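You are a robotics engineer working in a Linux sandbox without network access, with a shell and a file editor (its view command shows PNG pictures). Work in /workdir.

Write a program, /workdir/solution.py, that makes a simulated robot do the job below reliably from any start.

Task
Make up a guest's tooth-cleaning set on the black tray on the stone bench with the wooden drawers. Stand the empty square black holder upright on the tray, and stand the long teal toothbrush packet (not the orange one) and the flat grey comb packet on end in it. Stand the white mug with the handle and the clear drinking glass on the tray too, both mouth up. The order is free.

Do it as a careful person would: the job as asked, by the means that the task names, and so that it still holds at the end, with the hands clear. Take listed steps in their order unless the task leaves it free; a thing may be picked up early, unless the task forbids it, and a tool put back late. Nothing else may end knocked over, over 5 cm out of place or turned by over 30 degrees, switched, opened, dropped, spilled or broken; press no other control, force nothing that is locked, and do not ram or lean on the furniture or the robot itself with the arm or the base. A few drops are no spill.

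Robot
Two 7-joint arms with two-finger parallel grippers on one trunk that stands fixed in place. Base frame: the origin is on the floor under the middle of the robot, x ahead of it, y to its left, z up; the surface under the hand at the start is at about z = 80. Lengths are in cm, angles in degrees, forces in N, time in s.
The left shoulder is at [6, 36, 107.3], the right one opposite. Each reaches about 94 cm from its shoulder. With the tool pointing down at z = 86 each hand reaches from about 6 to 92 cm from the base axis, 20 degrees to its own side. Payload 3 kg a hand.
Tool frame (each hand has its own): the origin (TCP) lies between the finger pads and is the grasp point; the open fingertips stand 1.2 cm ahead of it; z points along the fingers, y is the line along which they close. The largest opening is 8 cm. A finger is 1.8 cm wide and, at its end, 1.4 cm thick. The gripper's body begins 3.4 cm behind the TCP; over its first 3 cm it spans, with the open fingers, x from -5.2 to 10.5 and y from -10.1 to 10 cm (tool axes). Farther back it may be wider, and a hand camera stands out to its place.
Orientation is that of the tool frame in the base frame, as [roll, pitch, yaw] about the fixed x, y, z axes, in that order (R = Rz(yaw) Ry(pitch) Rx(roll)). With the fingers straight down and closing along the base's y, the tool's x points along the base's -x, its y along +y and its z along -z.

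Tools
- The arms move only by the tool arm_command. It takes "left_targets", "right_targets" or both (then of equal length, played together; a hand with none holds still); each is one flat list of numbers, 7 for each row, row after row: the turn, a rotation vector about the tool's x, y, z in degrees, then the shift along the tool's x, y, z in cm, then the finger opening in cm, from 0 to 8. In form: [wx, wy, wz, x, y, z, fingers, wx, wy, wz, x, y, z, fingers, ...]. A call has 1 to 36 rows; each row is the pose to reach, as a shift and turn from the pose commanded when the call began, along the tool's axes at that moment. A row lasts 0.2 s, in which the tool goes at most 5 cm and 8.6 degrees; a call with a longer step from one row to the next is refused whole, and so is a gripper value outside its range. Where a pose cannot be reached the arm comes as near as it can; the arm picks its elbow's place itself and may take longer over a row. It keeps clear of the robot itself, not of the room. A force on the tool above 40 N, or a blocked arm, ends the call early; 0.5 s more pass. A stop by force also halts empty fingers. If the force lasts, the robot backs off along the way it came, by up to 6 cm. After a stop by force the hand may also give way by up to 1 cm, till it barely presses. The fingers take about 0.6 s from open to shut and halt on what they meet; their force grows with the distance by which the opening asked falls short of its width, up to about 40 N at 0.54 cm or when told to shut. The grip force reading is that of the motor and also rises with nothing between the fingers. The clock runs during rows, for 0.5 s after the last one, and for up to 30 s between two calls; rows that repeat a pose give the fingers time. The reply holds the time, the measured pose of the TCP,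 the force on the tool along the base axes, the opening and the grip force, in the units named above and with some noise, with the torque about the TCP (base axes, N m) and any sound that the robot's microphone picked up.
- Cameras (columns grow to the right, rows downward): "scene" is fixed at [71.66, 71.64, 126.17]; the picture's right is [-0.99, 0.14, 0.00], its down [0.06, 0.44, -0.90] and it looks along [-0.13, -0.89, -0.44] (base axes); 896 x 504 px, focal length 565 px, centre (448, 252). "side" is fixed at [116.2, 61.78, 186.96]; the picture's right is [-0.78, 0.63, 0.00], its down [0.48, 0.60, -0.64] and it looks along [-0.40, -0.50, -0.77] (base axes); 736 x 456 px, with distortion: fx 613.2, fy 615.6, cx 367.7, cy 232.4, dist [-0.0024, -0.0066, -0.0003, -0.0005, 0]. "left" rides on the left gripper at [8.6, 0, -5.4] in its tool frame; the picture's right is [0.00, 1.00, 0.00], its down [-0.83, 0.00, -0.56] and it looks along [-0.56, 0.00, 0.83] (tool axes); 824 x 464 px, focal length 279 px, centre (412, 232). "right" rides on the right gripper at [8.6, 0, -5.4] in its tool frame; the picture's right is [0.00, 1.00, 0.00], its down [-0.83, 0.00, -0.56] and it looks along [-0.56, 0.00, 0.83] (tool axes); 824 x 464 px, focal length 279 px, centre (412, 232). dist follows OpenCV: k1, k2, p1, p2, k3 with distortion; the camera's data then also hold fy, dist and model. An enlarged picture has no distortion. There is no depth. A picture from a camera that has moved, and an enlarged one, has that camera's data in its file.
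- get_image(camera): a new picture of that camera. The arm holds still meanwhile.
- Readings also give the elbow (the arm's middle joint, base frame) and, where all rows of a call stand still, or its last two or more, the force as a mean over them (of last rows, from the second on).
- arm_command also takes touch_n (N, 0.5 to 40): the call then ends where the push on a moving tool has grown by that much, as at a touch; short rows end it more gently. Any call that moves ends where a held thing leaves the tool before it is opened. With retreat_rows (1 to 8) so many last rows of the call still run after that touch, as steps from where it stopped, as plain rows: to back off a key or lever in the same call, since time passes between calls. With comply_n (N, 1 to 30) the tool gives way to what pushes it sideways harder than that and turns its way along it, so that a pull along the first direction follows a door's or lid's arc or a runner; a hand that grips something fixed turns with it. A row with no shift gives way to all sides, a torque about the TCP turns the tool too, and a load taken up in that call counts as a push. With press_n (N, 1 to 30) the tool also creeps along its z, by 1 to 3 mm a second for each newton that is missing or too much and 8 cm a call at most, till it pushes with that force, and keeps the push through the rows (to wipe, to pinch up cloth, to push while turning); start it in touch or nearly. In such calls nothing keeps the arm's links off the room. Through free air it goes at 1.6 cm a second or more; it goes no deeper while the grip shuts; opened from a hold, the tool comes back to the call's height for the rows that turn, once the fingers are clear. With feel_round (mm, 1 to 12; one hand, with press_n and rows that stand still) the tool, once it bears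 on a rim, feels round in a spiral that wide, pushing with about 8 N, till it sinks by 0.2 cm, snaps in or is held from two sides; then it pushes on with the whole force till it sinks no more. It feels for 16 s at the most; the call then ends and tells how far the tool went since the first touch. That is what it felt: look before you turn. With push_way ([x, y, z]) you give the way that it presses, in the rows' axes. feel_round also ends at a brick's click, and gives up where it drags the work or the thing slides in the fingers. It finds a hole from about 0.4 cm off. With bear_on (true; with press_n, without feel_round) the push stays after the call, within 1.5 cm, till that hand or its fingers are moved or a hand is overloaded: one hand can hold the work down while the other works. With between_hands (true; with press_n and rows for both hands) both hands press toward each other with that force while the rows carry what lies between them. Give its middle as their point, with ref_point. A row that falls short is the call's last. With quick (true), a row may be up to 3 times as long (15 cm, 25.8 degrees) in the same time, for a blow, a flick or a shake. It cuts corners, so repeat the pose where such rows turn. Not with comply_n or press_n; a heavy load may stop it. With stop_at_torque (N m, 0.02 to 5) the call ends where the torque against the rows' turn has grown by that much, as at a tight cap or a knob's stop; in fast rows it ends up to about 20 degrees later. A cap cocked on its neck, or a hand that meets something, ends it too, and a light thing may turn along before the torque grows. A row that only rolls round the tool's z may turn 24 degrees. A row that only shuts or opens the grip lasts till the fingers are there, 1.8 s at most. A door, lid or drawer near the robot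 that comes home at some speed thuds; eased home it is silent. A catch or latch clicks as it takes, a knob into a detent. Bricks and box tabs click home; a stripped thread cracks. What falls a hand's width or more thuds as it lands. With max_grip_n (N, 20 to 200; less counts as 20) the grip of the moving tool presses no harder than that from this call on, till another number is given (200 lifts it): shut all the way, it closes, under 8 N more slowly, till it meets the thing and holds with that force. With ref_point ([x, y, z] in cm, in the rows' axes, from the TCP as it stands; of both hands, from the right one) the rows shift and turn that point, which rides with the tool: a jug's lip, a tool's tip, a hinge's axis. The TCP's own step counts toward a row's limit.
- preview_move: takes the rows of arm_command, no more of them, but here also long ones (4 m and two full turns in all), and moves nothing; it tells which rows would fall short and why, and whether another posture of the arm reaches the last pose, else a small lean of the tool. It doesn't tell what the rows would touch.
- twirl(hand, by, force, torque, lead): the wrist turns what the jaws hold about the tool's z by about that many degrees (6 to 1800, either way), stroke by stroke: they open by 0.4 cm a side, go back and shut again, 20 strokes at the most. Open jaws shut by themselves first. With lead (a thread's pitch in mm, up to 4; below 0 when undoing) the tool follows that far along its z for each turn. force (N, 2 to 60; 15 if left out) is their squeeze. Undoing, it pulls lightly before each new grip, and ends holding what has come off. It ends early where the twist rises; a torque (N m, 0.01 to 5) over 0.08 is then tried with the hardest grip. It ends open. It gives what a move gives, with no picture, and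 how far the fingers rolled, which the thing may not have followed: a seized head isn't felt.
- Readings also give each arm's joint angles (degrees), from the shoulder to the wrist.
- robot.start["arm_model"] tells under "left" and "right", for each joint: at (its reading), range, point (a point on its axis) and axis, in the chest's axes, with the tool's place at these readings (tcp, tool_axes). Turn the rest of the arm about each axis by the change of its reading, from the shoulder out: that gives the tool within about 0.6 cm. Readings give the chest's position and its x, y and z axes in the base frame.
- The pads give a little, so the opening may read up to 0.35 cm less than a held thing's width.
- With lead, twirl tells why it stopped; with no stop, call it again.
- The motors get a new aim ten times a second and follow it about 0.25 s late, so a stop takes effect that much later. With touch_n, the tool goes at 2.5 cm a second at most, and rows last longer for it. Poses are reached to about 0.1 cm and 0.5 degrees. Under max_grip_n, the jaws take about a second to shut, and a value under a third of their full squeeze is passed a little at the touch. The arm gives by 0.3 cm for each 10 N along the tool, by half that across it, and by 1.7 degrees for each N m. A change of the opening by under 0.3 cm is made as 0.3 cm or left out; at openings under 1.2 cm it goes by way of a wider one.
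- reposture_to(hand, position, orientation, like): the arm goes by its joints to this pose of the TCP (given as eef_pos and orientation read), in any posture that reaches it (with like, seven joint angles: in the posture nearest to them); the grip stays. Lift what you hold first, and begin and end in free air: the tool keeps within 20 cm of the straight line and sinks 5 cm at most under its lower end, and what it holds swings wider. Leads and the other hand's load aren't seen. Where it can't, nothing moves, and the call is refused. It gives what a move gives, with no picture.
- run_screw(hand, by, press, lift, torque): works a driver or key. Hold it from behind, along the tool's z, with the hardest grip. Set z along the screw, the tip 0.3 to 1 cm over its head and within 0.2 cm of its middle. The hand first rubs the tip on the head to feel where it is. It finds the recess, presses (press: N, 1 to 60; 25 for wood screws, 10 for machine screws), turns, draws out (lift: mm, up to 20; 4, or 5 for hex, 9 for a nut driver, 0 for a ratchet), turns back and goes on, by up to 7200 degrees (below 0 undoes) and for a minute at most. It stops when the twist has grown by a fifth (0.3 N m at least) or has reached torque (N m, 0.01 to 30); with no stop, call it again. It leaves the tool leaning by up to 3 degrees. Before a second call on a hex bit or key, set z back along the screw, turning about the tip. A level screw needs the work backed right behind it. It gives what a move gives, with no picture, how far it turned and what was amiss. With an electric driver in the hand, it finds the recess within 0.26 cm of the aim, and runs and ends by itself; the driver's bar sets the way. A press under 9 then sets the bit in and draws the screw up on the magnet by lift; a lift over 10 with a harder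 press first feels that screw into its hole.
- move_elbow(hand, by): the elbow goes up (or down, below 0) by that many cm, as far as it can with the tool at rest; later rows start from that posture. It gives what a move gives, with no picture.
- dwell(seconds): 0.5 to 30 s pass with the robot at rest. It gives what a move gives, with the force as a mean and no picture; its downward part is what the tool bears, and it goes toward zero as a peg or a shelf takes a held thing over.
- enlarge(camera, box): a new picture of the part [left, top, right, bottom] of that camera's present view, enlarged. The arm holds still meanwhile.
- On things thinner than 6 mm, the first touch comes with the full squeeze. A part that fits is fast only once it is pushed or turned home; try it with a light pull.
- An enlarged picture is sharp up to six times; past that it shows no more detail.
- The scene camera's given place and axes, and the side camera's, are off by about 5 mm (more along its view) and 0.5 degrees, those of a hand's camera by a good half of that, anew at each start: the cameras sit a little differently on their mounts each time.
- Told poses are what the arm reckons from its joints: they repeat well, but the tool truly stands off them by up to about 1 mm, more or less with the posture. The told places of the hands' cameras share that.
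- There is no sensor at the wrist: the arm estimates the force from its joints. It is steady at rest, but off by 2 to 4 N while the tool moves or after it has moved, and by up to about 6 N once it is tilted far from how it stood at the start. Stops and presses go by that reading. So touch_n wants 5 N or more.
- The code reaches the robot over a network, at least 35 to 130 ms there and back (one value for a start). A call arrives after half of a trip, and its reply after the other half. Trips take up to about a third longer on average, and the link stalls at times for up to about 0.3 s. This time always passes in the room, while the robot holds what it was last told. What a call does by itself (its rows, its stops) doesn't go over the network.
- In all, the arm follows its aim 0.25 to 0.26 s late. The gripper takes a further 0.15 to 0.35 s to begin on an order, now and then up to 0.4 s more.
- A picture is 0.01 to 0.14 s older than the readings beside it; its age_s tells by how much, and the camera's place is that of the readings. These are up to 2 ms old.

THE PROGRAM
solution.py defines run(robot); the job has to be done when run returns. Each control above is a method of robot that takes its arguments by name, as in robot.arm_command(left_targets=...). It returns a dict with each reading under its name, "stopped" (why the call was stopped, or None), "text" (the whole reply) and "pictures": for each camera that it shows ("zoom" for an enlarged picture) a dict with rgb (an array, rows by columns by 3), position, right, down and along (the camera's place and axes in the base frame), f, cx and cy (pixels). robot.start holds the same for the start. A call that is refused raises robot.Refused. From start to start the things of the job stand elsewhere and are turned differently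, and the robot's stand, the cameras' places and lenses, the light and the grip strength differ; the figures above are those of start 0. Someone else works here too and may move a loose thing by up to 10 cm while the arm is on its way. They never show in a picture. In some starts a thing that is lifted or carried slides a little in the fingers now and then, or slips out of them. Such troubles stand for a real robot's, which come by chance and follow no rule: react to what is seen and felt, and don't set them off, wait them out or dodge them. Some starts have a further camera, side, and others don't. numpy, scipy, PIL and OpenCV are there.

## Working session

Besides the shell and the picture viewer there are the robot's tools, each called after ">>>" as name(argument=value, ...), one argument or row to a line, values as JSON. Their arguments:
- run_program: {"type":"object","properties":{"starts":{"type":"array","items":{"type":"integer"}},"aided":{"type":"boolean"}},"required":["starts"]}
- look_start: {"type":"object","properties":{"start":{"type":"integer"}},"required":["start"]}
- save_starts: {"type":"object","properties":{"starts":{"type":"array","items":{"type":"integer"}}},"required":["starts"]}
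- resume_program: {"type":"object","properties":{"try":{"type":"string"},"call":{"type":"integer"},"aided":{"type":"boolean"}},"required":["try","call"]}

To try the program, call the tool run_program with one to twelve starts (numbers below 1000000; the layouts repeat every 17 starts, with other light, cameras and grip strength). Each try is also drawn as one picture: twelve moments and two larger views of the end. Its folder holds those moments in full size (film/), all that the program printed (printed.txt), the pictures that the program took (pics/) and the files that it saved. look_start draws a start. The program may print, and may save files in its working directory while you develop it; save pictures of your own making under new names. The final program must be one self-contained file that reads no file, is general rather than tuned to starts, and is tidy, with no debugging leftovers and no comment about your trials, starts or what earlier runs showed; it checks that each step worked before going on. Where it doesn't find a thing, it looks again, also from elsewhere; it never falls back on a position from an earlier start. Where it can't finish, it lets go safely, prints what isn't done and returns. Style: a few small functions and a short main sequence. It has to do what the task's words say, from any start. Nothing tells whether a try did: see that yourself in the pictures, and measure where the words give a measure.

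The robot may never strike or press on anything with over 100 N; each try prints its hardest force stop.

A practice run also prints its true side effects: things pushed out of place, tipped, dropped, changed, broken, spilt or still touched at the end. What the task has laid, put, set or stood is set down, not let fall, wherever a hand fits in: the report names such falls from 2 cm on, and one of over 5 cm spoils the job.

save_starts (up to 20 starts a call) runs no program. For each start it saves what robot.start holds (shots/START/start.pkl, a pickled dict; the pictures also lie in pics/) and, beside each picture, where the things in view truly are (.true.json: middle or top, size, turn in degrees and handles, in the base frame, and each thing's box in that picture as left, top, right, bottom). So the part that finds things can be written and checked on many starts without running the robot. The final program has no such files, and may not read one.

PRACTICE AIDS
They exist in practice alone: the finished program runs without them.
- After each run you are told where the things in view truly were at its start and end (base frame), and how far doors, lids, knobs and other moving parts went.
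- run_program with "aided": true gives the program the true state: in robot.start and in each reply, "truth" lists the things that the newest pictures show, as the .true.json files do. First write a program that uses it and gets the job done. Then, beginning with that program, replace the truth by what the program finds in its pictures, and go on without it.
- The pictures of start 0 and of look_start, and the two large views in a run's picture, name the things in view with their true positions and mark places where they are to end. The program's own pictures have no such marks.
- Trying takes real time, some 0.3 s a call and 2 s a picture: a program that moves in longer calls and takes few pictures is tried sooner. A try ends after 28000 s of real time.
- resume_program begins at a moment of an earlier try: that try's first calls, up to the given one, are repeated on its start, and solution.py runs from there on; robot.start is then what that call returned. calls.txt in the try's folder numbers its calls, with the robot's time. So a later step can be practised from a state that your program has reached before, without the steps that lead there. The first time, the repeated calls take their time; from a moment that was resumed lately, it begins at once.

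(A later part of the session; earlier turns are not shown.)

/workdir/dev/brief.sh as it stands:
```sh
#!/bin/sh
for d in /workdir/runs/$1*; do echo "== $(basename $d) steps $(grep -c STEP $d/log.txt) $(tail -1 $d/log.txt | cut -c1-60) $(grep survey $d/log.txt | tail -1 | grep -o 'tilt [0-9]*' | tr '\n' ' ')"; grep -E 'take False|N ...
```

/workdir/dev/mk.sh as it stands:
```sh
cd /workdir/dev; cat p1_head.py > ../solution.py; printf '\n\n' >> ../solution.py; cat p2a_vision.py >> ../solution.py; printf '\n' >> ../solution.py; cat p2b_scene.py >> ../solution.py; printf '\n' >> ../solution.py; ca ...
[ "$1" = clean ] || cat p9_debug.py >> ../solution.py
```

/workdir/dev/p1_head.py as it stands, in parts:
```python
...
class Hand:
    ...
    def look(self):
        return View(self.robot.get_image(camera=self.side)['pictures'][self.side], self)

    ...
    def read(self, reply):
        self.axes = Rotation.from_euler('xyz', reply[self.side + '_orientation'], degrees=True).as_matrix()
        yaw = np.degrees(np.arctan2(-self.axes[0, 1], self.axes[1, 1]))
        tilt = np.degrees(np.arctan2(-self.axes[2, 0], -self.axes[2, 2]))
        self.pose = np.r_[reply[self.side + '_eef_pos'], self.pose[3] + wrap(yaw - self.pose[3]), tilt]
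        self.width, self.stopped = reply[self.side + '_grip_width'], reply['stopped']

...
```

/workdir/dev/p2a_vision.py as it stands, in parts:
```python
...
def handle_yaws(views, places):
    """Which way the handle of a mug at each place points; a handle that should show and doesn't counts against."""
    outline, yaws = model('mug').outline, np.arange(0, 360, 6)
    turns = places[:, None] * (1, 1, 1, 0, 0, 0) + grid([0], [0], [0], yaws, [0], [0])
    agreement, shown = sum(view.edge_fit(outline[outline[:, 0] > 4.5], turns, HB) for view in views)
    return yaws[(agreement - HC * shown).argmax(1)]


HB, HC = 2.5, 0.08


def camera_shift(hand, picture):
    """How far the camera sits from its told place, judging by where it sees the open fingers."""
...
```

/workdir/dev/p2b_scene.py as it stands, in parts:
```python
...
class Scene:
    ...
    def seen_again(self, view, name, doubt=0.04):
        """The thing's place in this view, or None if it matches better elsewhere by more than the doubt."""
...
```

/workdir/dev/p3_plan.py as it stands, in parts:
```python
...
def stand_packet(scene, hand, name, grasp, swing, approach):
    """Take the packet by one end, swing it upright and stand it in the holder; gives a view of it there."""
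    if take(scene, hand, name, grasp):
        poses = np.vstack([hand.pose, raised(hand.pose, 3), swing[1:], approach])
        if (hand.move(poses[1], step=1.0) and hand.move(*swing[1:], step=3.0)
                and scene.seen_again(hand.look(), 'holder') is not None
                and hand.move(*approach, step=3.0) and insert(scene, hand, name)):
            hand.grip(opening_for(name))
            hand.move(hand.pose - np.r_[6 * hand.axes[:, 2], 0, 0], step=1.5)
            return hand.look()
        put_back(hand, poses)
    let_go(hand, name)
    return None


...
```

```bash
cd /workdir/dev; python3 - <<'E'
s=open('/workdir/dev/p2a_vision.py').read()
s=s.replace("HB, HC = 2.5, 0.08\n\n\n","").replace("turns, HB)","turns, 1)").replace("HC * shown","0.08 * shown")
open('/workdir/dev/p2a_vision.py','w').write(s)
s=open('/workdir/dev/p3_plan.py').read()
s=s.replace("scene.seen_again(hand.look(), 'holder') is","scene.seen_again(hand.look(), 'holder', doubt=0.08) is")
open('/workdir/dev/p3_plan.py','w').write(s)
E
sh mk.sh
```

```text
(no output)
```

>>> run_program(
  starts=[55,56,57,58,59,60,61,62,63,64,65,66],
  aided=true,
)

```text
start 55: the program ran to its end; ended at 388 s after 181 calls; force stops 0; side effects: none; picture: runs/015_start55/film.png
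truly, at the start (base frame, cm): amenity holder middle [76.0, 13.0, 84.8], turned 180.0 degrees; amenity tray top [67.6, -31.9, 80.3], turned -81.0 degrees; toothbrush packet middle [68.0, 29.0, 80.7], turned -90.0 degrees; spare amenity holder top [76.0, 13.0, 80.4], turned 180.0 degrees; comb packet middle [65.0, 21.0, 80.3], turned -90.0 degrees; tooth mug middle [60.5, -5.5, 84.7], turned -118.0 degrees; tumbler middle [57.7, 8.5, 84.6], turned -38.0 degrees; amenity tray middle [67.6, -31.9, 80.9], turned -81.0 degrees; shower cap packet middle [88.0, 35.5, 80.5]; toothbrush packet middle [94.0, 22.0, 80.7], turned -88.0 degrees; spare soap pump middle [103.5, 14.1, 98.4], slid to -0.0 (shut 0.0, open 1.3); pump collar middle [104.0, 14.0, 88.5], turned -85.0 degrees; green-banded cup's bag middle [90.0, -1.0, 84.8]; green-banded cup middle [90.0, -1.0, 84.2], turned 100.0 degrees
truly, at the end (base frame, cm): amenity holder middle [59.0, -30.3, 85.2], turned -160.0 degrees; amenity tray top [67.6, -31.9, 80.3], turned -81.0 degrees; toothbrush packet middle [59.7, -33.1, 92.2], turned 20.0 degrees; spare amenity holder top [59.0, -30.3, 80.8], turned -160.0 degrees; comb packet middle [57.8, -27.4, 90.2], turned 18.0 degrees; tooth mug middle [75.1, -28.8, 85.1], turned -91.0 degrees; tumbler middle [68.1, -36.0, 85.0], turned -38.0 degrees; amenity tray middle [67.6, -31.9, 80.9], turned -81.0 degrees
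truly, parts that move: spare soap pump slides from 0 (shut) to 13 (open) mm: -0 at the start, -0 to -0 on the way, -0 at the end; cup drawer slides from 0 (shut) to 380 (open) mm: 0 at the start, 0 to 0 on the way, 0 at the end; comb drawer slides from 0 (shut) to 380 (open) mm: 0 at the start, 0 to 0 on the way, 0 at the end; dental kit drawer slides from 0 (shut) to 380 (open) mm: 0 at the start, 0 to 0 on the way, 0 at the end; tissue drawer slides from 0 (shut) to 380 (open) mm: 0 at the start, 0 to 0 on the way, 0 at the end
The set is made up.

start 56: the program ran to its end; ended at 311 s after 140 calls; force stops 0; side effects: none; picture: runs/015_start56/film.png
truly, at the start (base frame, cm): amenity holder middle [76.0, 3.0, 84.8], turned -180.0 degrees; amenity tray top [69.4, -55.9, 80.3], turned -73.0 degrees; toothbrush packet middle [68.0, 19.0, 80.7], turned -90.0 degrees; spare amenity holder top [76.0, 3.0, 80.4], turned -180.0 degrees; comb packet middle [65.0, 11.0, 80.3], turned -90.0 degrees; tooth mug middle [58.9, -19.0, 84.7], turned 168.0 degrees; tumbler middle [57.1, 2.1, 84.6], turned 111.0 degrees; amenity tray middle [69.4, -55.9, 80.9], turned -73.0 degrees
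truly, at the end (base frame, cm): amenity holder middle [60.8, -54.4, 85.2], turned -150.0 degrees; amenity tray top [69.4, -55.9, 80.3], turned -73.0 degrees; toothbrush packet middle [62.3, -56.8, 92.2], turned 30.0 degrees; comb packet middle [59.2, -51.7, 90.3], turned 30.0 degrees; tooth mug middle [74.7, -49.9, 85.1], turned 171.0 degrees; tumbler middle [70.4, -59.7, 85.0], turned 110.0 degrees; amenity tray middle [69.4, -55.9, 80.9], turned -73.0 degrees
truly, parts that move: comb drawer slides from 0 (shut) to 380 (open) mm: 0 at the start, 0 to 0 on the way, 0 at the end; cup drawer slides from 0 (shut) to 380 (open) mm: 0 at the start, 0 to 0 on the way, 0 at the end; spare soap pump slides from 0 (shut) to 13 (open) mm: -0 at the start, -0 to -0 on the way, -0 at the end; dental kit drawer slides from 0 (shut) to 380 (open) mm: 0 at the start, 0 to 0 on the way, 0 at the end; tissue drawer slides from 0 (shut) to 380 (open) mm: 0 at the start, 0 to 0 on the way, 0 at the end
The set is made up.

start 57: the program ran to its end; ended at 346 s after 162 calls; force stops 0; side effects: none; picture: runs/015_start57/film.png
truly, at the start (base frame, cm): amenity holder middle [76.0, 8.0, 84.8], turned 180.0 degrees; amenity tray top [71.2, -47.7, 80.3], turned -41.0 degrees; toothbrush packet middle [68.0, 24.0, 80.7], turned -90.0 degrees; spare amenity holder top [76.0, 8.0, 80.4], turned 180.0 degrees; comb packet middle [65.0, 16.0, 80.3], turned -90.0 degrees; tooth mug middle [74.2, -4.0, 84.7], turned 180.0 degrees; tumbler middle [61.2, 7.5, 84.6], turned 123.0 degrees; amenity tray middle [71.2, -47.7, 80.9], turned -41.0 degrees; shower cap packet middle [88.0, 30.5, 80.5]; cup drawer middle [73.6, 3.0, 66.5], slid to 0.0 (shut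 0.0, open 38.0)
truly, at the end (base frame, cm): amenity holder middle [74.4, -39.2, 85.2], turned -150.0 degrees; amenity tray top [71.2, -47.7, 80.3], turned -41.0 degrees; toothbrush packet middle [75.9, -41.6, 92.2], turned 30.0 degrees; spare amenity holder top [74.4, -39.2, 80.8], turned -150.0 degrees; comb packet middle [72.9, -36.4, 90.3], turned 30.0 degrees; tooth mug middle [62.9, -49.5, 85.1], turned 82.0 degrees; tumbler middle [73.8, -50.2, 85.0], turned 129.0 degrees; amenity tray middle [71.2, -47.7, 80.9], turned -41.0 degrees
truly, parts that move: cup drawer slides from 0 (shut) to 380 (open) mm: 0 at the start, 0 to 0 on the way, 0 at the end; spare soap pump slides from 0 (shut) to 13 (open) mm: -0 at the start, -0 to -0 on the way, -0 at the end; comb drawer slides from 0 (shut) to 380 (open) mm: 0 at the start, 0 to 0 on the way, 0 at the end; dental kit drawer slides from 0 (shut) to 380 (open) mm: 0 at the start, 0 to 0 on the way, 0 at the end; tissue drawer slides from 0 (shut) to 380 (open) mm: 0 at the start, 0 to 0 on the way, 0 at the end
The set is made up.

start 58: the program ran to its end; ended at 350 s after 168 calls; force stops 0; side effects: none; picture: runs/015_start58/film.png
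truly, at the start (base frame, cm): amenity holder middle [76.0, 13.0, 84.8], turned -180.0 degrees; amenity tray top [65.2, -23.1, 80.3], turned 158.0 degrees; toothbrush packet middle [68.0, 29.0, 80.7], turned -90.0 degrees; spare amenity holder top [76.0, 13.0, 80.4], turned -180.0 degrees; comb packet middle [65.0, 21.0, 80.3], turned -90.0 degrees; tooth mug middle [74.2, 1.0, 84.7], turned 180.0 degrees; tumbler middle [58.2, 5.2, 84.6], turned 73.0 degrees; amenity tray middle [65.2, -23.1, 80.9], turned 158.0 degrees; shower cap packet middle [88.0, 35.5, 80.5]; blue-banded cup's bag middle [89.0, -13.0, 84.8]; blue-banded cup middle [89.0, -13.0, 84.2], turned 30.0 degrees
truly, at the end (base frame, cm): amenity holder middle [65.8, -14.5, 85.2], turned 160.0 degrees; amenity tray top [65.2, -23.1, 80.3], turned 158.0 degrees; toothbrush packet middle [68.9, -15.6, 92.2], turned 70.0 degrees; spare amenity holder top [65.8, -14.5, 80.8], turned 160.0 degrees; comb packet middle [63.0, -13.1, 90.3], turned 70.0 degrees; tooth mug middle [58.1, -27.5, 85.1], turned 94.0 degrees; tumbler middle [68.6, -24.7, 85.0], turned 73.0 degrees; amenity tray middle [65.2, -23.1, 80.9], turned 158.0 degrees
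truly, parts that move: comb drawer slides from 0 (shut) to 380 (open) mm: 0 at the start, 0 to 0 on the way, 0 at the end; cup drawer slides from 0 (shut) to 380 (open) mm: 0 at the start, 0 to 0 on the way, 0 at the end; spare soap pump slides from 0 (shut) to 13 (open) mm: -0 at the start, -0 to -0 on the way, -0 at the end; dental kit drawer slides from 0 (shut) to 380 (open) mm: 0 at the start, 0 to 0 on the way, 0 at the end; tissue drawer slides from 0 (shut) to 380 (open) mm: 0 at the start, 0 to 0 on the way, 0 at the end
The set is made up.

start 59: the program ran to its end; ended at 287 s after 139 calls; force stops 0; side effects: none; picture: runs/015_start59/film.png
truly, at the start (base frame, cm): amenity holder middle [76.0, 8.0, 84.8], turned 180.0 degrees; amenity tray top [65.2, -30.9, 80.3], turned -22.0 degrees; toothbrush packet middle [68.0, 24.0, 80.7], turned -90.0 degrees; spare amenity holder top [76.0, 8.0, 80.4], turned 180.0 degrees; comb packet middle [65.0, 16.0, 80.3], turned -90.0 degrees; tooth mug middle [74.2, -4.0, 84.7], turned 180.0 degrees; tumbler middle [62.2, 3.7, 84.6], turned 13.0 degrees; amenity tray middle [65.2, -30.9, 80.9], turned -22.0 degrees; shower cap packet middle [88.0, 30.5, 80.5]
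truly, at the end (base frame, cm): amenity holder middle [65.3, -22.3, 85.2], turned 170.0 degrees; amenity tray top [65.2, -30.9, 80.3], turned -22.0 degrees; toothbrush packet middle [64.6, -25.1, 92.2], turned -11.0 degrees; spare amenity holder top [65.3, -22.3, 80.8], turned 170.0 degrees; comb packet middle [65.8, -19.8, 90.3], turned -11.0 degrees; tooth mug middle [57.8, -35.8, 85.1], turned 103.0 degrees; tumbler middle [68.4, -32.7, 85.0], turned 16.0 degrees; amenity tray middle [65.2, -30.9, 80.9], turned -22.0 degrees
truly, parts that move: comb drawer slides from 0 (shut) to 380 (open) mm: 0 at the start, 0 to 0 on the way, 0 at the end; cup drawer slides from 0 (shut) to 380 (open) mm: 0 at the start, 0 to 0 on the way, 0 at the end; spare soap pump slides from 0 (shut) to 13 (open) mm: -0 at the start, -0 to -0 on the way, -0 at the end; dental kit drawer slides from 0 (shut) to 380 (open) mm: 0 at the start, 0 to 0 on the way, 0 at the end; tissue drawer slides from 0 (shut) to 380 (open) mm: 0 at the start, 0 to 0 on the way, 0 at the end
The set is made up.

start 60: the program ran to its end; ended at 359 s after 162 calls; force stops 1, the hardest at 40 N; side effects: none; picture: runs/015_start60/film.png
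truly, at the start (base frame, cm): amenity holder middle [74.2, 10.0, 84.8], turned -1.0 degrees; amenity tray top [66.4, -30.1, 80.3], turned 153.0 degrees; toothbrush packet middle [68.0, 29.0, 80.7], turned -90.0 degrees; spare amenity holder top [74.2, 10.0, 80.4], turned -1.0 degrees; comb packet middle [65.0, 21.0, 80.3], turned -90.0 degrees; tooth mug middle [73.4, -4.7, 84.7], turned -9.0 degrees; tumbler middle [63.4, 6.2, 84.6], turned 7.0 degrees; amenity tray middle [66.4, -30.1, 80.9], turned 153.0 degrees; blue-banded cup's bag middle [89.0, -13.1, 84.8]; blue-banded cup middle [89.0, -13.0, 84.2], turned 30.0 degrees; comb drawer middle [73.6, -34.2, 66.5], slid to 0.0 (shut 0.0, open 38.0)
truly, at the end (base frame, cm): amenity holder middle [67.0, -21.2, 85.2], turned -150.0 degrees; amenity tray top [66.4, -30.1, 80.3], turned 153.0 degrees; toothbrush packet middle [68.1, -23.8, 92.2], turned 30.0 degrees; spare amenity holder top [67.0, -21.2, 80.8], turned -150.0 degrees; comb packet middle [65.7, -18.3, 90.3], turned 29.0 degrees; tooth mug middle [61.0, -36.1, 85.1], turned -20.0 degrees; tumbler middle [69.5, -31.9, 85.0], turned 8.0 degrees; amenity tray middle [66.4, -30.1, 80.9], turned 153.0 degrees
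truly, parts that move: comb drawer slides from 0 (shut) to 380 (open) mm: 0 at the start, 0 to 0 on the way, 0 at the end; cup drawer slides from 0 (shut) to 380 (open) mm: 0 at the start, 0 to 0 on the way, 0 at the end; spare soap pump slides from 0 (shut) to 13 (open) mm: -0 at the start, -0 to -0 on the way, -0 at the end; dental kit drawer slides from 0 (shut) to 380 (open) mm: 0 at the start, 0 to 0 on the way, 0 at the end; tissue drawer slides from 0 (shut) to 380 (open) mm: 0 at the start, 0 to 0 on the way, 0 at the end
The set is made up.

start 61: the program ran to its end; ended at 291 s after 138 calls; force stops 0; side effects: none; picture: runs/015_start61/film.png
truly, at the start (base frame, cm): amenity holder middle [70.8, -1.2, 84.8], turned 179.0 degrees; amenity tray top [69.6, -43.9, 80.3], turned 113.0 degrees; toothbrush packet middle [68.0, 24.0, 80.7], turned -90.0 degrees; comb packet middle [60.0, 12.1, 80.3], turned -47.0 degrees; tooth mug middle [75.9, -20.9, 84.7], turned 23.0 degrees; tumbler middle [58.3, -17.8, 84.6], turned 148.0 degrees; amenity tray middle [69.6, -43.9, 80.9], turned 113.0 degrees; shower cap packet middle [88.0, 30.5, 80.5]; spare soap pump middle [103.5, 9.1, 98.4], slid to -0.0 (shut 0.0, open 1.3); toothbrush packet middle [94.0, 17.0, 80.7], turned -88.0 degrees; green-banded cup's bag middle [90.0, -6.0, 84.8]; green-banded cup middle [90.0, -6.0, 84.2], turned 100.0 degrees; pump collar middle [104.0, 9.0, 88.5], turned -85.0 degrees
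truly, at the end (base frame, cm): amenity holder middle [61.1, -44.6, 85.2], turned -171.0 degrees; amenity tray top [69.6, -43.9, 80.3], turned 113.0 degrees; toothbrush packet middle [61.5, -47.4, 92.2], turned 9.0 degrees; spare amenity holder top [61.1, -44.6, 80.8], turned -171.0 degrees; comb packet middle [60.8, -41.5, 90.3], turned 9.0 degrees; tooth mug middle [77.2, -38.2, 85.1], turned -40.0 degrees; tumbler middle [71.1, -47.7, 85.0], turned 146.0 degrees; amenity tray middle [69.6, -43.9, 80.9], turned 113.0 degrees
truly, parts that move: spare soap pump slides from 0 (shut) to 13 (open) mm: -0 at the start, -0 to -0 on the way, -0 at the end; comb drawer slides from 0 (shut) to 380 (open) mm: 0 at the start, 0 to 0 on the way, 0 at the end; cup drawer slides from 0 (shut) to 380 (open) mm: 0 at the start, 0 to 0 on the way, 0 at the end; dental kit drawer slides from 0 (shut) to 380 (open) mm: 0 at the start, 0 to 0 on the way, 0 at the end; tissue drawer slides from 0 (shut) to 380 (open) mm: 0 at the start, 0 to 0 on the way, 0 at the end
The set is made up.

start 62: the program ran to its end; ended at 297 s after 140 calls; force stops 0; side effects: none; picture: runs/015_start62/film.png
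truly, at the start (base frame, cm): amenity holder middle [76.0, 8.0, 84.8], turned 180.0 degrees; amenity tray top [65.3, -48.7, 80.3], turned -109.0 degrees; toothbrush packet middle [68.6, 24.9, 80.7], turned -88.0 degrees; spare amenity holder top [76.0, 8.0, 80.4], turned 180.0 degrees; comb packet middle [65.0, 16.0, 80.3], turned -90.0 degrees; tooth mug middle [71.4, -8.4, 84.7], turned -100.0 degrees; tumbler middle [57.9, 1.6, 84.6], turned 12.0 degrees; amenity tray middle [65.3, -48.7, 80.9], turned -109.0 degrees; shower cap packet middle [88.0, 30.5, 80.5]; green-banded cup's bag middle [90.0, -6.0, 84.8]; green-banded cup middle [90.0, -6.0, 84.2], turned 100.0 degrees; toothbrush packet middle [94.0, 17.0, 80.7], turned -88.0 degrees; cup drawer middle [73.6, 3.0, 66.5], slid to 0.0 (shut 0.0, open 38.0); spare soap pump middle [103.5, 9.1, 98.4], slid to -0.0 (shut 0.0, open 1.3)
truly, at the end (base frame, cm): amenity holder middle [59.1, -43.5, 85.2], turned 170.0 degrees; amenity tray top [65.3, -48.7, 80.3], turned -109.0 degrees; toothbrush packet middle [59.0, -46.3, 92.2], turned -10.0 degrees; spare amenity holder top [59.1, -43.5, 80.8], turned 170.0 degrees; comb packet middle [59.5, -41.2, 90.3], turned -9.0 degrees; tooth mug middle [74.2, -49.5, 85.1], turned -101.0 degrees; tumbler middle [64.5, -52.0, 85.0], turned 13.0 degrees; amenity tray middle [65.3, -48.7, 80.9], turned -109.0 degrees
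truly, parts that move: cup drawer slides from 0 (shut) to 380 (open) mm: 0 at the start, 0 to 0 on the way, 0 at the end; spare soap pump slides from 0 (shut) to 13 (open) mm: -0 at the start, -0 to -0 on the way, -0 at the end; comb drawer slides from 0 (shut) to 380 (open) mm: 0 at the start, 0 to 0 on the way, 0 at the end; dental kit drawer slides from 0 (shut) to 380 (open) mm: 0 at the start, 0 to 0 on the way, 0 at the end; tissue drawer slides from 0 (shut) to 380 (open) mm: 0 at the start, 0 to 0 on the way, 0 at the end
The set is made up.

start 63: the program ran to its end; ended at 357 s after 161 calls; force stops 0; side effects: none; picture: runs/015_start63/film.png
truly, at the start (base frame, cm): amenity holder middle [76.0, 13.0, 84.8], turned 180.0 degrees; amenity tray top [66.3, -33.4, 80.3], turned -103.0 degrees; toothbrush packet middle [64.5, 26.7, 80.7], turned -91.0 degrees; spare amenity holder top [76.0, 13.0, 80.4], turned 180.0 degrees; comb packet middle [65.0, 21.0, 80.3], turned -90.0 degrees; tooth mug middle [74.2, 1.0, 84.7], turned 180.0 degrees; tumbler middle [70.9, -11.8, 84.6], turned -1.0 degrees; amenity tray middle [66.3, -33.4, 80.9], turned -103.0 degrees; shower cap packet middle [88.0, 35.5, 80.5]; toothbrush packet middle [94.0, 22.0, 80.7], turned -88.0 degrees; green-banded cup's bag middle [90.0, -1.0, 84.8]; green-banded cup middle [90.0, -1.0, 84.2], turned 100.0 degrees; spare soap pump middle [103.5, 14.1, 98.4], slid to -0.0 (shut 0.0, open 1.3); pump collar middle [104.0, 14.0, 88.5], turned -85.0 degrees; cup drawer middle [73.6, 8.0, 66.5], slid to 0.0 (shut 0.0, open 38.0); comb drawer middle [73.6, -34.2, 66.5], slid to 0.0 (shut 0.0, open 38.0)
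truly, at the end (base frame, cm): amenity holder middle [59.0, -29.1, 85.2], turned -180.0 degrees; amenity tray top [66.3, -33.4, 80.3], turned -103.0 degrees; toothbrush packet middle [59.1, -32.0, 92.2], turned 0.0 degrees; spare amenity holder top [59.0, -29.1, 80.8], turned -180.0 degrees; comb packet middle [59.1, -25.9, 90.3], turned 0.0 degrees; tooth mug middle [63.4, -37.4, 85.1], turned -179.0 degrees; tumbler middle [74.5, -29.0, 85.7], turned 2.0 degrees; amenity tray middle [66.3, -33.4, 80.9], turned -103.0 degrees
truly, parts that move: spare soap pump slides from 0 (shut) to 13 (open) mm: -0 at the start, -0 to -0 on the way, -0 at the end; cup drawer slides from 0 (shut) to 380 (open) mm: 0 at the start, 0 to 0 on the way, 0 at the end; comb drawer slides from 0 (shut) to 380 (open) mm: 0 at the start, 0 to 0 on the way, 0 at the end; dental kit drawer slides from 0 (shut) to 380 (open) mm: 0 at the start, 0 to 0 on the way, 0 at the end; tissue drawer slides from 0 (shut) to 380 (open) mm: 0 at the start, 0 to 0 on the way, 0 at the end
The set is made up.

start 64: the program ran to its end; ended at 307 s after 138 calls; force stops 0; side effects: none; picture: runs/015_start64/film.png
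truly, at the start (base frame, cm): amenity holder middle [76.0, 3.0, 84.8], turned -180.0 degrees; amenity tray top [69.4, -48.3, 80.3], turned 64.0 degrees; toothbrush packet middle [68.0, 19.0, 80.7], turned -90.0 degrees; spare amenity holder top [76.0, 3.0, 80.4], turned -180.0 degrees; comb packet middle [65.0, 11.0, 80.3], turned -90.0 degrees; tooth mug middle [74.2, -9.0, 84.7], turned 180.0 degrees; tumbler middle [59.3, -3.0, 84.6], turned -62.0 degrees; amenity tray middle [69.4, -48.3, 80.9], turned 64.0 degrees
truly, at the end (base frame, cm): amenity holder middle [63.8, -42.0, 85.2], turned -139.0 degrees; amenity tray top [69.4, -48.3, 80.3], turned 64.0 degrees; toothbrush packet middle [65.4, -44.2, 92.2], turned 41.0 degrees; spare amenity holder top [63.8, -42.0, 80.8], turned -139.0 degrees; comb packet middle [61.8, -39.5, 90.3], turned 41.0 degrees; tooth mug middle [76.9, -47.8, 85.1], turned 159.0 degrees; tumbler middle [67.8, -52.1, 85.0], turned -61.0 degrees; amenity tray middle [69.4, -48.3, 80.9], turned 64.0 degrees
truly, parts that move: comb drawer slides from 0 (shut) to 380 (open) mm: 0 at the start, 0 to 0 on the way, 0 at the end; cup drawer slides from 0 (shut) to 380 (open) mm: 0 at the start, 0 to 0 on the way, 0 at the end; spare soap pump slides from 0 (shut) to 13 (open) mm: -0 at the start, -0 to -0 on the way, -0 at the end; dental kit drawer slides from 0 (shut) to 380 (open) mm: 0 at the start, 0 to 0 on the way, 0 at the end; tissue drawer slides from 0 (shut) to 380 (open) mm: 0 at the start, 0 to 0 on the way, 0 at the end
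The set is made up.

start 65: the program ran to its end; ended at 354 s after 162 calls; force stops 0; side effects: none; picture: runs/015_start65/film.png
truly, at the start (base frame, cm): amenity holder middle [76.0, 13.0, 84.8], turned 180.0 degrees; amenity tray top [65.2, -27.2, 80.3], turned -162.0 degrees; toothbrush packet middle [68.0, 29.0, 80.7], turned -90.0 degrees; spare amenity holder top [76.0, 13.0, 80.4], turned 180.0 degrees; comb packet middle [65.0, 21.0, 80.3], turned -90.0 degrees; tooth mug middle [72.9, -0.2, 84.7], turned -77.0 degrees; tumbler middle [59.1, -2.8, 84.6], turned 84.0 degrees; amenity tray middle [65.2, -27.2, 80.9], turned -162.0 degrees; blue-banded cup's bag middle [89.0, -13.1, 84.8]; blue-banded cup middle [89.0, -13.0, 84.2], turned 30.0 degrees; shower cap packet middle [88.0, 35.5, 80.5]; cup drawer middle [73.6, 8.0, 66.5], slid to 0.0 (shut 0.0, open 38.0); green-banded cup middle [90.0, -1.0, 84.2], turned 100.0 degrees; green-banded cup's bag middle [90.0, -1.0, 84.8]
truly, at the end (base frame, cm): amenity holder middle [59.7, -20.2, 85.2], turned -160.0 degrees; amenity tray top [65.2, -27.2, 80.3], turned -162.0 degrees; toothbrush packet middle [60.9, -22.9, 92.2], turned 20.0 degrees; spare amenity holder top [59.7, -20.2, 80.8], turned -160.0 degrees; comb packet middle [58.9, -17.2, 90.3], turned 20.0 degrees; tooth mug middle [69.1, -27.3, 85.1], turned -69.0 degrees; tumbler middle [64.9, -35.8, 85.0], turned 82.0 degrees; amenity tray middle [65.2, -27.2, 80.9], turned -162.0 degrees
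truly, parts that move: cup drawer slides from 0 (shut) to 380 (open) mm: 0 at the start, 0 to 0 on the way, 0 at the end; comb drawer slides from 0 (shut) to 380 (open) mm: 0 at the start, 0 to 0 on the way, 0 at the end; spare soap pump slides from 0 (shut) to 13 (open) mm: -0 at the start, -0 to -0 on the way, -0 at the end; dental kit drawer slides from 0 (shut) to 380 (open) mm: 0 at the start, 0 to 0 on the way, 0 at the end; tissue drawer slides from 0 (shut) to 380 (open) mm: 0 at the start, 0 to 0 on the way, 0 at the end
The set is made up.

start 66: the program ran to its end; ended at 381 s after 177 calls; force stops 0; side effects: none; picture: runs/015_start66/film.png
truly, at the start (base frame, cm): amenity holder middle [81.0, 13.0, 84.8], turned 180.0 degrees; amenity tray top [76.7, -34.2, 80.3], turned 111.0 degrees; toothbrush packet middle [73.0, 29.0, 80.7], turned -90.0 degrees; spare amenity holder top [81.0, 13.0, 80.4], turned 180.0 degrees; comb packet middle [66.5, 21.1, 80.3], turned -85.0 degrees; tooth mug middle [79.2, 1.0, 84.7], turned 180.0 degrees; tumbler middle [64.3, 3.5, 84.6], turned -42.0 degrees; amenity tray middle [76.7, -34.2, 80.9], turned 111.0 degrees; blue-banded cup's bag middle [94.0, -13.1, 84.8]; blue-banded cup middle [94.0, -13.0, 84.2], turned 30.0 degrees
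truly, at the end (base frame, cm): amenity holder middle [67.8, -33.8, 85.2], turned -149.0 degrees; amenity tray top [76.7, -34.2, 80.3], turned 111.0 degrees; toothbrush packet middle [68.6, -35.6, 92.2], turned -149.0 degrees; spare amenity holder top [67.8, -33.8, 80.8], turned -149.0 degrees; comb packet middle [66.0, -31.2, 90.3], turned 31.0 degrees; tooth mug middle [81.1, -28.0, 85.1], turned -179.0 degrees; tumbler middle [77.9, -37.9, 85.0], turned -43.0 degrees; amenity tray middle [76.7, -34.2, 80.9], turned 111.0 degrees
truly, parts that move: comb drawer slides from 0 (shut) to 380 (open) mm: 0 at the start, 0 to 0 on the way, 0 at the end; cup drawer slides from 0 (shut) to 380 (open) mm: 0 at the start, 0 to 0 on the way, 0 at the end; spare soap pump slides from 0 (shut) to 13 (open) mm: -0 at the start, -0 to -0 on the way, -0 at the end; dental kit drawer slides from 0 (shut) to 380 (open) mm: 0 at the start, 0 to 0 on the way, 0 at the end; tissue drawer slides from 0 (shut) to 380 (open) mm: 0 at the start, 0 to 0 on the way, 0 at the end
The set is made up.
```

```bash
sh /workdir/dev/brief.sh 015
```

```text
== 015_start55 steps 7 DONE [] tilt 88 tilt 97 
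   move failed right [70.68 -5.52 92.64  6.98 24.3 ] [ 60.1 -33.7  92.7  20.   24.1] stopped in row 9 (right hand): the held thing left the tool; the commanded pose is now the []
   slant 56 18.75 94 -75.9
   slant 57 19.0 90 -71.4
== 015_start56 steps 5 DONE [] tilt 89 tilt 92 
survey 21 53.0 -66.0 tr 0.27 1.0/0 BAD | ho 0.31 0.3/0 | mu 0.39 0.2/1 | gl 0.37 0.2/0 | to 0.25 0.2/1 | co 0.35 0.2/0 8.6s
   slant 32 16.75 93 -75.8
   slant 33 16.5 91 -73.5
   lower 1.08
   lower 1.06
== 015_start57 steps 6 DONE [] tilt 89 tilt 93 
survey 5 53.0 -61.0 tr 0.53 0.3/1 | ho 0.26 0.3/0 | mu 0.31 0.3/0 | gl 0.40 0.2/0 | to MISSING | co 0.25 2.7/1 BAD 12.1s
   again 18 glass [0.07 0.32] MOVED
   take False 3.02 98.1
== 015_start58 steps 6 DONE [] tilt 88 tilt 90 
   lower 1.69
   slant 39 16.25 92 -76.2
   slant 40 16.0 89 -73.5
   slant 50 16.0 90 -76.1
== 015_start59 steps 5 DONE [] tilt 87 tilt 90 
   slant 42 19.5 95 -76.1
   slant 43 21.0 90 -70.7
== 015_start60 steps 6 DONE [] tilt 88 tilt 92 
survey 5 53.0 -56.0 tr 0.41 0.3/0 | ho 0.26 0.2/1 | mu 0.31 0.2/1 | gl 0.38 0.2/0 | to 0.22 0.2/0 | co 0.27 2.7/0 BAD 11.3s
survey 13 53.0 -56.0 tr 0.35 0.3/0 | ho 0.30 0.2/0 | mu 0.32 0.1/1 | gl 0.39 0.2/0 | to 0.23 0.2/1 | co 0.27 2.7/0 BAD 5.4s
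survey 21 53.0 -56.0 tr 0.32 0.3/0 | ho 0.31 0.1/0 | mu 0.32 0.1/0 | gl 0.34 0.1/0 | to 0.23 0.2/1 | co 0.22 2.8/0 BAD 12.7s
   lower 0.8
== 015_start61 steps 5 DONE [] tilt 88 tilt 93 
   slant 32 17.25 93 -76.0
   slant 33 17.0 90 -73.1
survey 50 53.0 -61.0 tr 0.28 0.3/0 | ho 0.23 0.1/0 | mu 0.41 0.2/1 | gl 0.35 0.1/0 | to* 0.34 0.6/0 tilt 88 | co* 0.23 2.7/0 BAD tilt 93 8.0s
== 015_start62 steps 5 DONE [] tilt 88 tilt 90 
survey 21 53.0 -61.0 tr 0.26 0.3/0 | ho 0.32 0.3/1 | mu 0.40 0.2/1 | gl 0.34 0.1/0 | to 0.23 0.1/1 | co 0.35 2.6/1 BAD 17.8s
   slant 32 23.25 99 -75.9
   slant 33 22.75 89 -66.7
   slant 43 19.25 94 -76.0
   slant 44 20.25 89 -70.7
== 015_start63 steps 5 DONE [] tilt 14 tilt 86 tilt 96 
   move failed right [ 74.88 -33.38  92.26  -0.     0.5 ] [ 75.5 -35.9  92.3   0.    0.3] stopped in row 11 (right hand): the held thing left the tool; the commanded pose is now th []
survey 12 53.0 -57.0 tr 0.30 0.4/0 | ho 0.27 0.3/1 | mu 0.27 0.3/0 | gl MISSING | to 0.30 0.4/0 | co 0.21 0.5/0 6.3s
survey 16 53.0 -57.0 tr 0.29 0.2/1 | ho 0.29 0.2/0 | mu 0.27 0.3/0 | gl MISSING | to 0.30 0.4/0 | co 0.25 0.3/0 9.7s
survey 24 53.0 -57.0 tr 0.26 0.2/0 | ho 0.30 0.2/0 | mu 0.27 0.2/0 | gl MISSING | to 0.30 0.4/0 | co 0.24 0.3/0 6.0s
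survey 28 53.0 -57.0 tr 0.26 0.4/0 | ho 0.31 0.2/1 | mu 0.26 0.2/0 | gl MISSING | to 0.30 0.4/0 | co 0.25 0.3/0 38.4s
survey 36 53.0 -57.0 tr 0.26 0.2/0 | ho 0.25 0.2/1 | mu 0.19 0.3/1 | gl MISSING | to 0.35 0.4/1 | co 0.35 0.3/0 14.3s
survey 40 53.0 -57.0 tr 0.26 0.1/0 | ho 0.23 0.1/0 | mu 0.19 0.2/1 | gl MISSING | to 0.36 0.3/0 | co 0.32 0.3/0 22.4s
   slant 43 18.75 93 -75.9
== 015_start64 steps 5 DONE [] tilt 88 tilt 95 
== 015_start65 steps 6 DONE [] tilt 85 tilt 93 
== 015_start66 steps 7 DONE [] tilt 90 tilt 94 
   again 6 mug [0.05 0.15] MOVED
   take False 3.0 29.7
   slant 46 17.0 92 -76.0
   slant 47 17.0 89 -73.1
```

```bash
cd /workdir/dev; ls; wc -l p*.py; cat mk.sh; cat p1_head.py
```

```text
aided1.py
base.py
brief.sh
calib.py
cams.pkl
crop_held.py
data.py
ev_confirm.py
ev_global.py
ev_handle.py
ev_held.py
ev_stand.py
ev_survey.py
geo.py
harness.py
lst.py
m1.png
m2.png
mk.sh
mk_truth.sh
mont.py
overlay.py
p1_head.py
p1_head_old.py
p2_truth.py
p2a_vision.py
p2a_vision_old.py
p2b_scene.py
p3_plan.py
p3_plan_old.py
p9_debug.py
show.py
tile.py
vis.py
  216 p1_head.py
  192 p1_head_old.py
   92 p2_truth.py
  182 p2a_vision.py
  150 p2a_vision_old.py
  143 p2b_scene.py
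  330 p3_plan.py
  291 p3_plan_old.py
   69 p9_debug.py
 1665 total
cd /workdir/dev; cat p1_head.py > ../solution.py; printf '\n\n' >> ../solution.py; cat p2a_vision.py >> ../solution.py; printf '\n' >> ../solution.py; cat p2b_scene.py >> ../solution.py; printf '\n' >> ../solution.py; cat p3_plan.py >> ../solution.py
[ "$1" = clean ] || cat p9_debug.py >> ../solution.py
"""Make up a tooth-cleaning set: holder, mug and glass on the tray, two packets on end in the holder.

A hand's pose is (x, y, z, yaw, tilt): fingers down, tilted towards the heading `yaw`.
A thing's place is (x, y, z, yaw, pitch, spin) of its middle, the angles about z, y and z again.
Lengths are in cm and angles in degrees, in the base frame.
"""
from collections import Counter, namedtuple
from itertools import combinations, islice, product

import cv2
import numpy as np
from scipy import ndimage
from scipy.spatial.transform import Rotation

BENCH = 80.0
TRAY_FLOOR = 0.4
SIZE = {  # length, width, height
    'tray': (30.0, 20.0, 1.8), 'holder': (8.4, 7.5, 9.7), 'mug': (8.1, 8.1, 9.5),
    'glass': (7.9, 7.9, 9.2), 'toothbrush': (22.8, 4.7, 1.4), 'comb': (19.0, 3.6, 0.6)}
WALL = {'holder': 0.4, 'mug': 0.5, 'glass': 0.25}
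CUPS, VESSELS, PACKETS = ('mug', 'glass'), ('mug', 'glass', 'holder'), ('toothbrush', 'comb')
HANDLE_REACH = 7.8
COLOUR = {  # log brightness, green over red and blue over green, relative to the bench; and the tolerances
    'tray': ((-2.0, -0.03, 0), (1.0, 0.3, 0.3)), 'holder': ((-3.0, 0, 0.1), (1.3, 1, 1)),
    'toothbrush': ((-0.5, 0.6, 0.2), (1.5, 0.4, 0.2)), 'comb': ((-0.6, 0.08, 0), (1.0, 0.06, 0.15)),
    'mug': ((-0.2, 0, 0), (1.2, 0.15, 0.2)), 'bench': ((0, -0.02, -0.02), (0.7, 0.12, 0.16))}
SLOTS = np.array([(8.1, -3.2), (0.0, 3.6), (-8.5, -3.6)])  # on the tray; the holder takes the first

SHOULDER = {'left': np.array([6, 36, 107.3]), 'right': np.array([6, -36, 107.3])}
TWIST = {'left': (-190, 100), 'right': (-100, 190)}
PARK = {'left': (28, 44, 110, 0, 0), 'right': (50, -38, 114, 0, 0)}
STATIONS = (  # for the right hand's camera: a round of the bench, and a second one if something is missing
    [(58, 8, 112, 0, -5), (71, -10, 112, -60, 0), (60, -16, 113, 0, -5), (60, -42, 113, 0, -5), (76, -32, 112, 70, 0)],
    [(66, -44, 113, 110, 0), (72, -26, 112, 0, 0), (66, -4, 112, 45, 0), (52, 12, 114, -30, 0)])
SAFE_Z = 110.0
CARRY_HEIGHTS = (4.3, 12.0)
PINCH_OPENING = 3.0
END_GRIP, END_TILT = 2.5, 14.0  # how far from its end and how slanted a packet is taken to stand it up
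LEAN = 2.0
MOST_STEPS = 20
BLURS = (6, 6, 2.5, 2.5, 1, 1, 1)  # pixels, from a coarse to a fine look
FOUND = 0.18  # the least match at which a thing counts as seen
Model = namedtuple('Model', 'outline core colour')
RNG = np.random.default_rng(0)


# ---------------------------------------------------------------- geometry

def wrap(angle, period=360):
    return (angle + period / 2) % period - period / 2


def heading(yaw):
    return np.stack([np.cos(np.radians(yaw)), np.sin(np.radians(yaw))], -1)


def turned(xy, yaw):
    xy, (c, s) = np.asarray(xy), np.moveaxis(heading(yaw), -1, 0)
    return np.stack([c * xy[..., 0] - s * xy[..., 1], s * xy[..., 0] + c * xy[..., 1]], -1)


def grid(*ranges):
    return np.stack(np.meshgrid(*ranges, indexing='ij'), -1).reshape(-1, len(ranges)).astype(float)


def columns(*values):
    return np.stack(np.broadcast_arrays(*values), -1).astype(float)


def norm(vectors):
    return np.linalg.norm(vectors, axis=-1)


def axes(pose):
    """Rotation matrices of hand poses or of things' places."""
    pose = np.asarray(pose, float)
    angles = pose[..., 3:] if pose.shape[-1] == 6 else columns(pose[..., 3], 180 - pose[..., 4], 0)
    return Rotation.from_euler('ZYZ', angles.reshape(-1, 3), degrees=True).as_matrix().reshape(*angles.shape, 3)


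def to_base(pose, points):
    return np.asarray(points) @ np.swapaxes(axes(pose), -1, -2) + np.asarray(pose)[..., None, :3]


def raised(pose, dz):
    pose = np.array(pose, float)
    pose[..., 2] += dz
    return pose


def carried(pose, start, goal):
    """The hand's pose once the thing that it holds has gone from one place to another."""
    turn = goal[..., 3] - start[3]
    x, y = np.moveaxis(goal[..., :2] + turned(pose[..., :2] - start[:2], turn), -1, 0)
    return columns(x, y, pose[..., 2] + goal[..., 2] - start[2], pose[..., 3] + turn, pose[..., 4])


def sampled(way, count):
    """Points along the legs of one or many ways."""
    share = np.linspace(0, 1, count)[:, None]
    points = way[..., :-1, None, :] * (1 - share) + way[..., 1:, None, :] * share
    return points.reshape(*way.shape[:-2], -1, way.shape[-1])


def lines(starts, ends, count):
    return sampled(np.stack(np.broadcast_arrays(starts, ends), -2), count)


def resting(name, x, y, yaw, floor=0.0):
    return columns(x, y, BENCH + floor + SIZE[name][2] / 2, yaw, 0, 0)


def footprint(name):
    """Points round the thing's underside, in its own frame."""
    length, width, height = SIZE[name]
    if name in CUPS:
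        xy = length / 2 * heading(np.arange(0, 360, 30))
        xy = np.vstack([xy, [[HANDLE_REACH, 0]]]) if name == 'mug' else xy
    else:
        xy = grid(np.linspace(-length / 2, length / 2, int(length / 4) + 1), [-width / 2, 0, width / 2])
    return columns(*xy.T, -height / 2)


def hand_points(opening=None):
    """Points on the front of the gripper's body and its camera, or with an opening on the fingertips."""
    if opening is not None:
        sides = opening / 2 + np.array([0, 1.4])
        return grid([-0.9, 0.9], np.r_[sides, -sides], [1.2])
    return np.vstack([grid(np.linspace(-5.2, 5.2, 4), np.linspace(-10, 10, 7), [-3.4]),
                      grid([8, 10.5], [-2.5, 2.5], [-3.4])])


def spare_reach(side, poses):
    """How much farther the arm could stretch; negative also where the wrist cannot turn that far."""
    along_tool = axes(poses)[..., 2]
    flange = poses[..., :3] - 20.7 * along_tool - SHOULDER[side]
    along = (flange * along_tool).sum(-1)
    stretch = np.hypot(along, np.sqrt(norm(flange) ** 2 - along ** 2) - 8.8)
    twist = poses[..., 3] - np.degrees(np.arctan2(flange[..., 1], flange[..., 0]))
    return np.minimum(70.5 - stretch, np.minimum(twist - TWIST[side][0], TWIST[side][1] - twist))


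# ---------------------------------------------------------------- one arm

class Hand:
    def __init__(self, robot, side):
        self.robot, self.side, self.opening, self.pose = robot, side, 8.0, np.zeros(5)
        self.home_joints = robot.start[side + '_joint angles']
        self.read(robot.start)
        self.camera_shift = np.zeros(3)
        self.camera_shift = camera_shift(self, robot.start['pictures'][side])

    def look(self):
        return View(self.robot.get_image(camera=self.side)['pictures'][self.side], self)

    def holding(self):
        return self.opening == 0 and self.width > 0.1

    def read(self, reply):
        self.axes = Rotation.from_euler('xyz', reply[self.side + '_orientation'], degrees=True).as_matrix()
        yaw = np.degrees(np.arctan2(-self.axes[0, 1], self.axes[1, 1]))
        tilt = np.degrees(np.arctan2(-self.axes[2, 0], -self.axes[2, 2]))
        self.pose = np.r_[reply[self.side + '_eef_pos'], self.pose[3] + wrap(yaw - self.pose[3]), tilt]
        self.width, self.stopped = reply[self.side + '_grip_width'], reply['stopped']

    def command(self, rows, **options):
        self.read(self.robot.arm_command(**{self.side + '_targets': np.ravel(rows).tolist()}, **options))

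    def move(self, *way, step=4.0, turn=7.0, **options):
        """Go through the poses in straight lines; true if the hand got to the last one."""
        poses = [self.pose]
        for goal in np.array(way, float):
            change = goal - poses[-1]
            count = int(max(norm(change[:3]) / step, norm(change[3:]) / turn)) + 1
            poses += list(np.linspace(poses[-1], goal, count + 1)[1:])
        poses = np.array(poses[1:])
        while len(poses):
            count = int(np.cumprod(norm(poses[:36, 3:] - self.pose[3:]) < 150).sum())
            now, poses = poses[:count], poses[count:]
            turns = Rotation.from_matrix(self.axes.T @ axes(now)).as_rotvec(degrees=True)
            shifts = (now[:, :3] - self.pose[:3]) @ self.axes
            self.command(np.c_[turns, shifts, np.full(count, self.opening)], **options)
            miss = self.pose - now[-1]
            if self.stopped or norm(miss[:3]) > 0.7 or norm(miss[3:]) > 1.5:
                return False
        return True

    def travel(self, pose):
        """Go up, across and down, drawing the hand in where the arm is too short at that height."""
        pose = np.array(pose, float)
        way = np.array([self.pose, pose])
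        way[:, 2] = np.maximum(way[:, 2], SAFE_Z)
        way = sampled(way, 4)
        inward = SHOULDER[self.side][:2] - way[:, :2]
        way[:, :2] += inward / norm(inward)[:, None] * np.clip(-1.2 * spare_reach(self.side, way), 0, 12)[:, None]
        return self.move(*way, pose)

    def lower(self, pose, step=0.25):
        """Feel the way down to the pose; returns how far above it the hand came to rest."""
        for touch in (6, 8, 8):
            before = self.pose[2]
            self.move(pose, step=step, touch_n=touch)
            if self.pose[2] - pose[2] < 0.6 or before - self.pose[2] < 0.35:
                break
        return self.pose[2] - pose[2]

    def grip(self, opening):
        self.opening = opening
        self.command([0, 0, 0, 0, 0, 0, opening])

    def park(self):
        if norm(self.pose - PARK[self.side]) > 2 and not self.travel(PARK[self.side]):
            self.read(self.robot.reposture_to(hand=self.side, position=list(PARK[self.side][:3]),
                                              orientation=[180, 0, 180], like=self.home_joints))
            self.pose[3] = wrap(self.pose[3])
```

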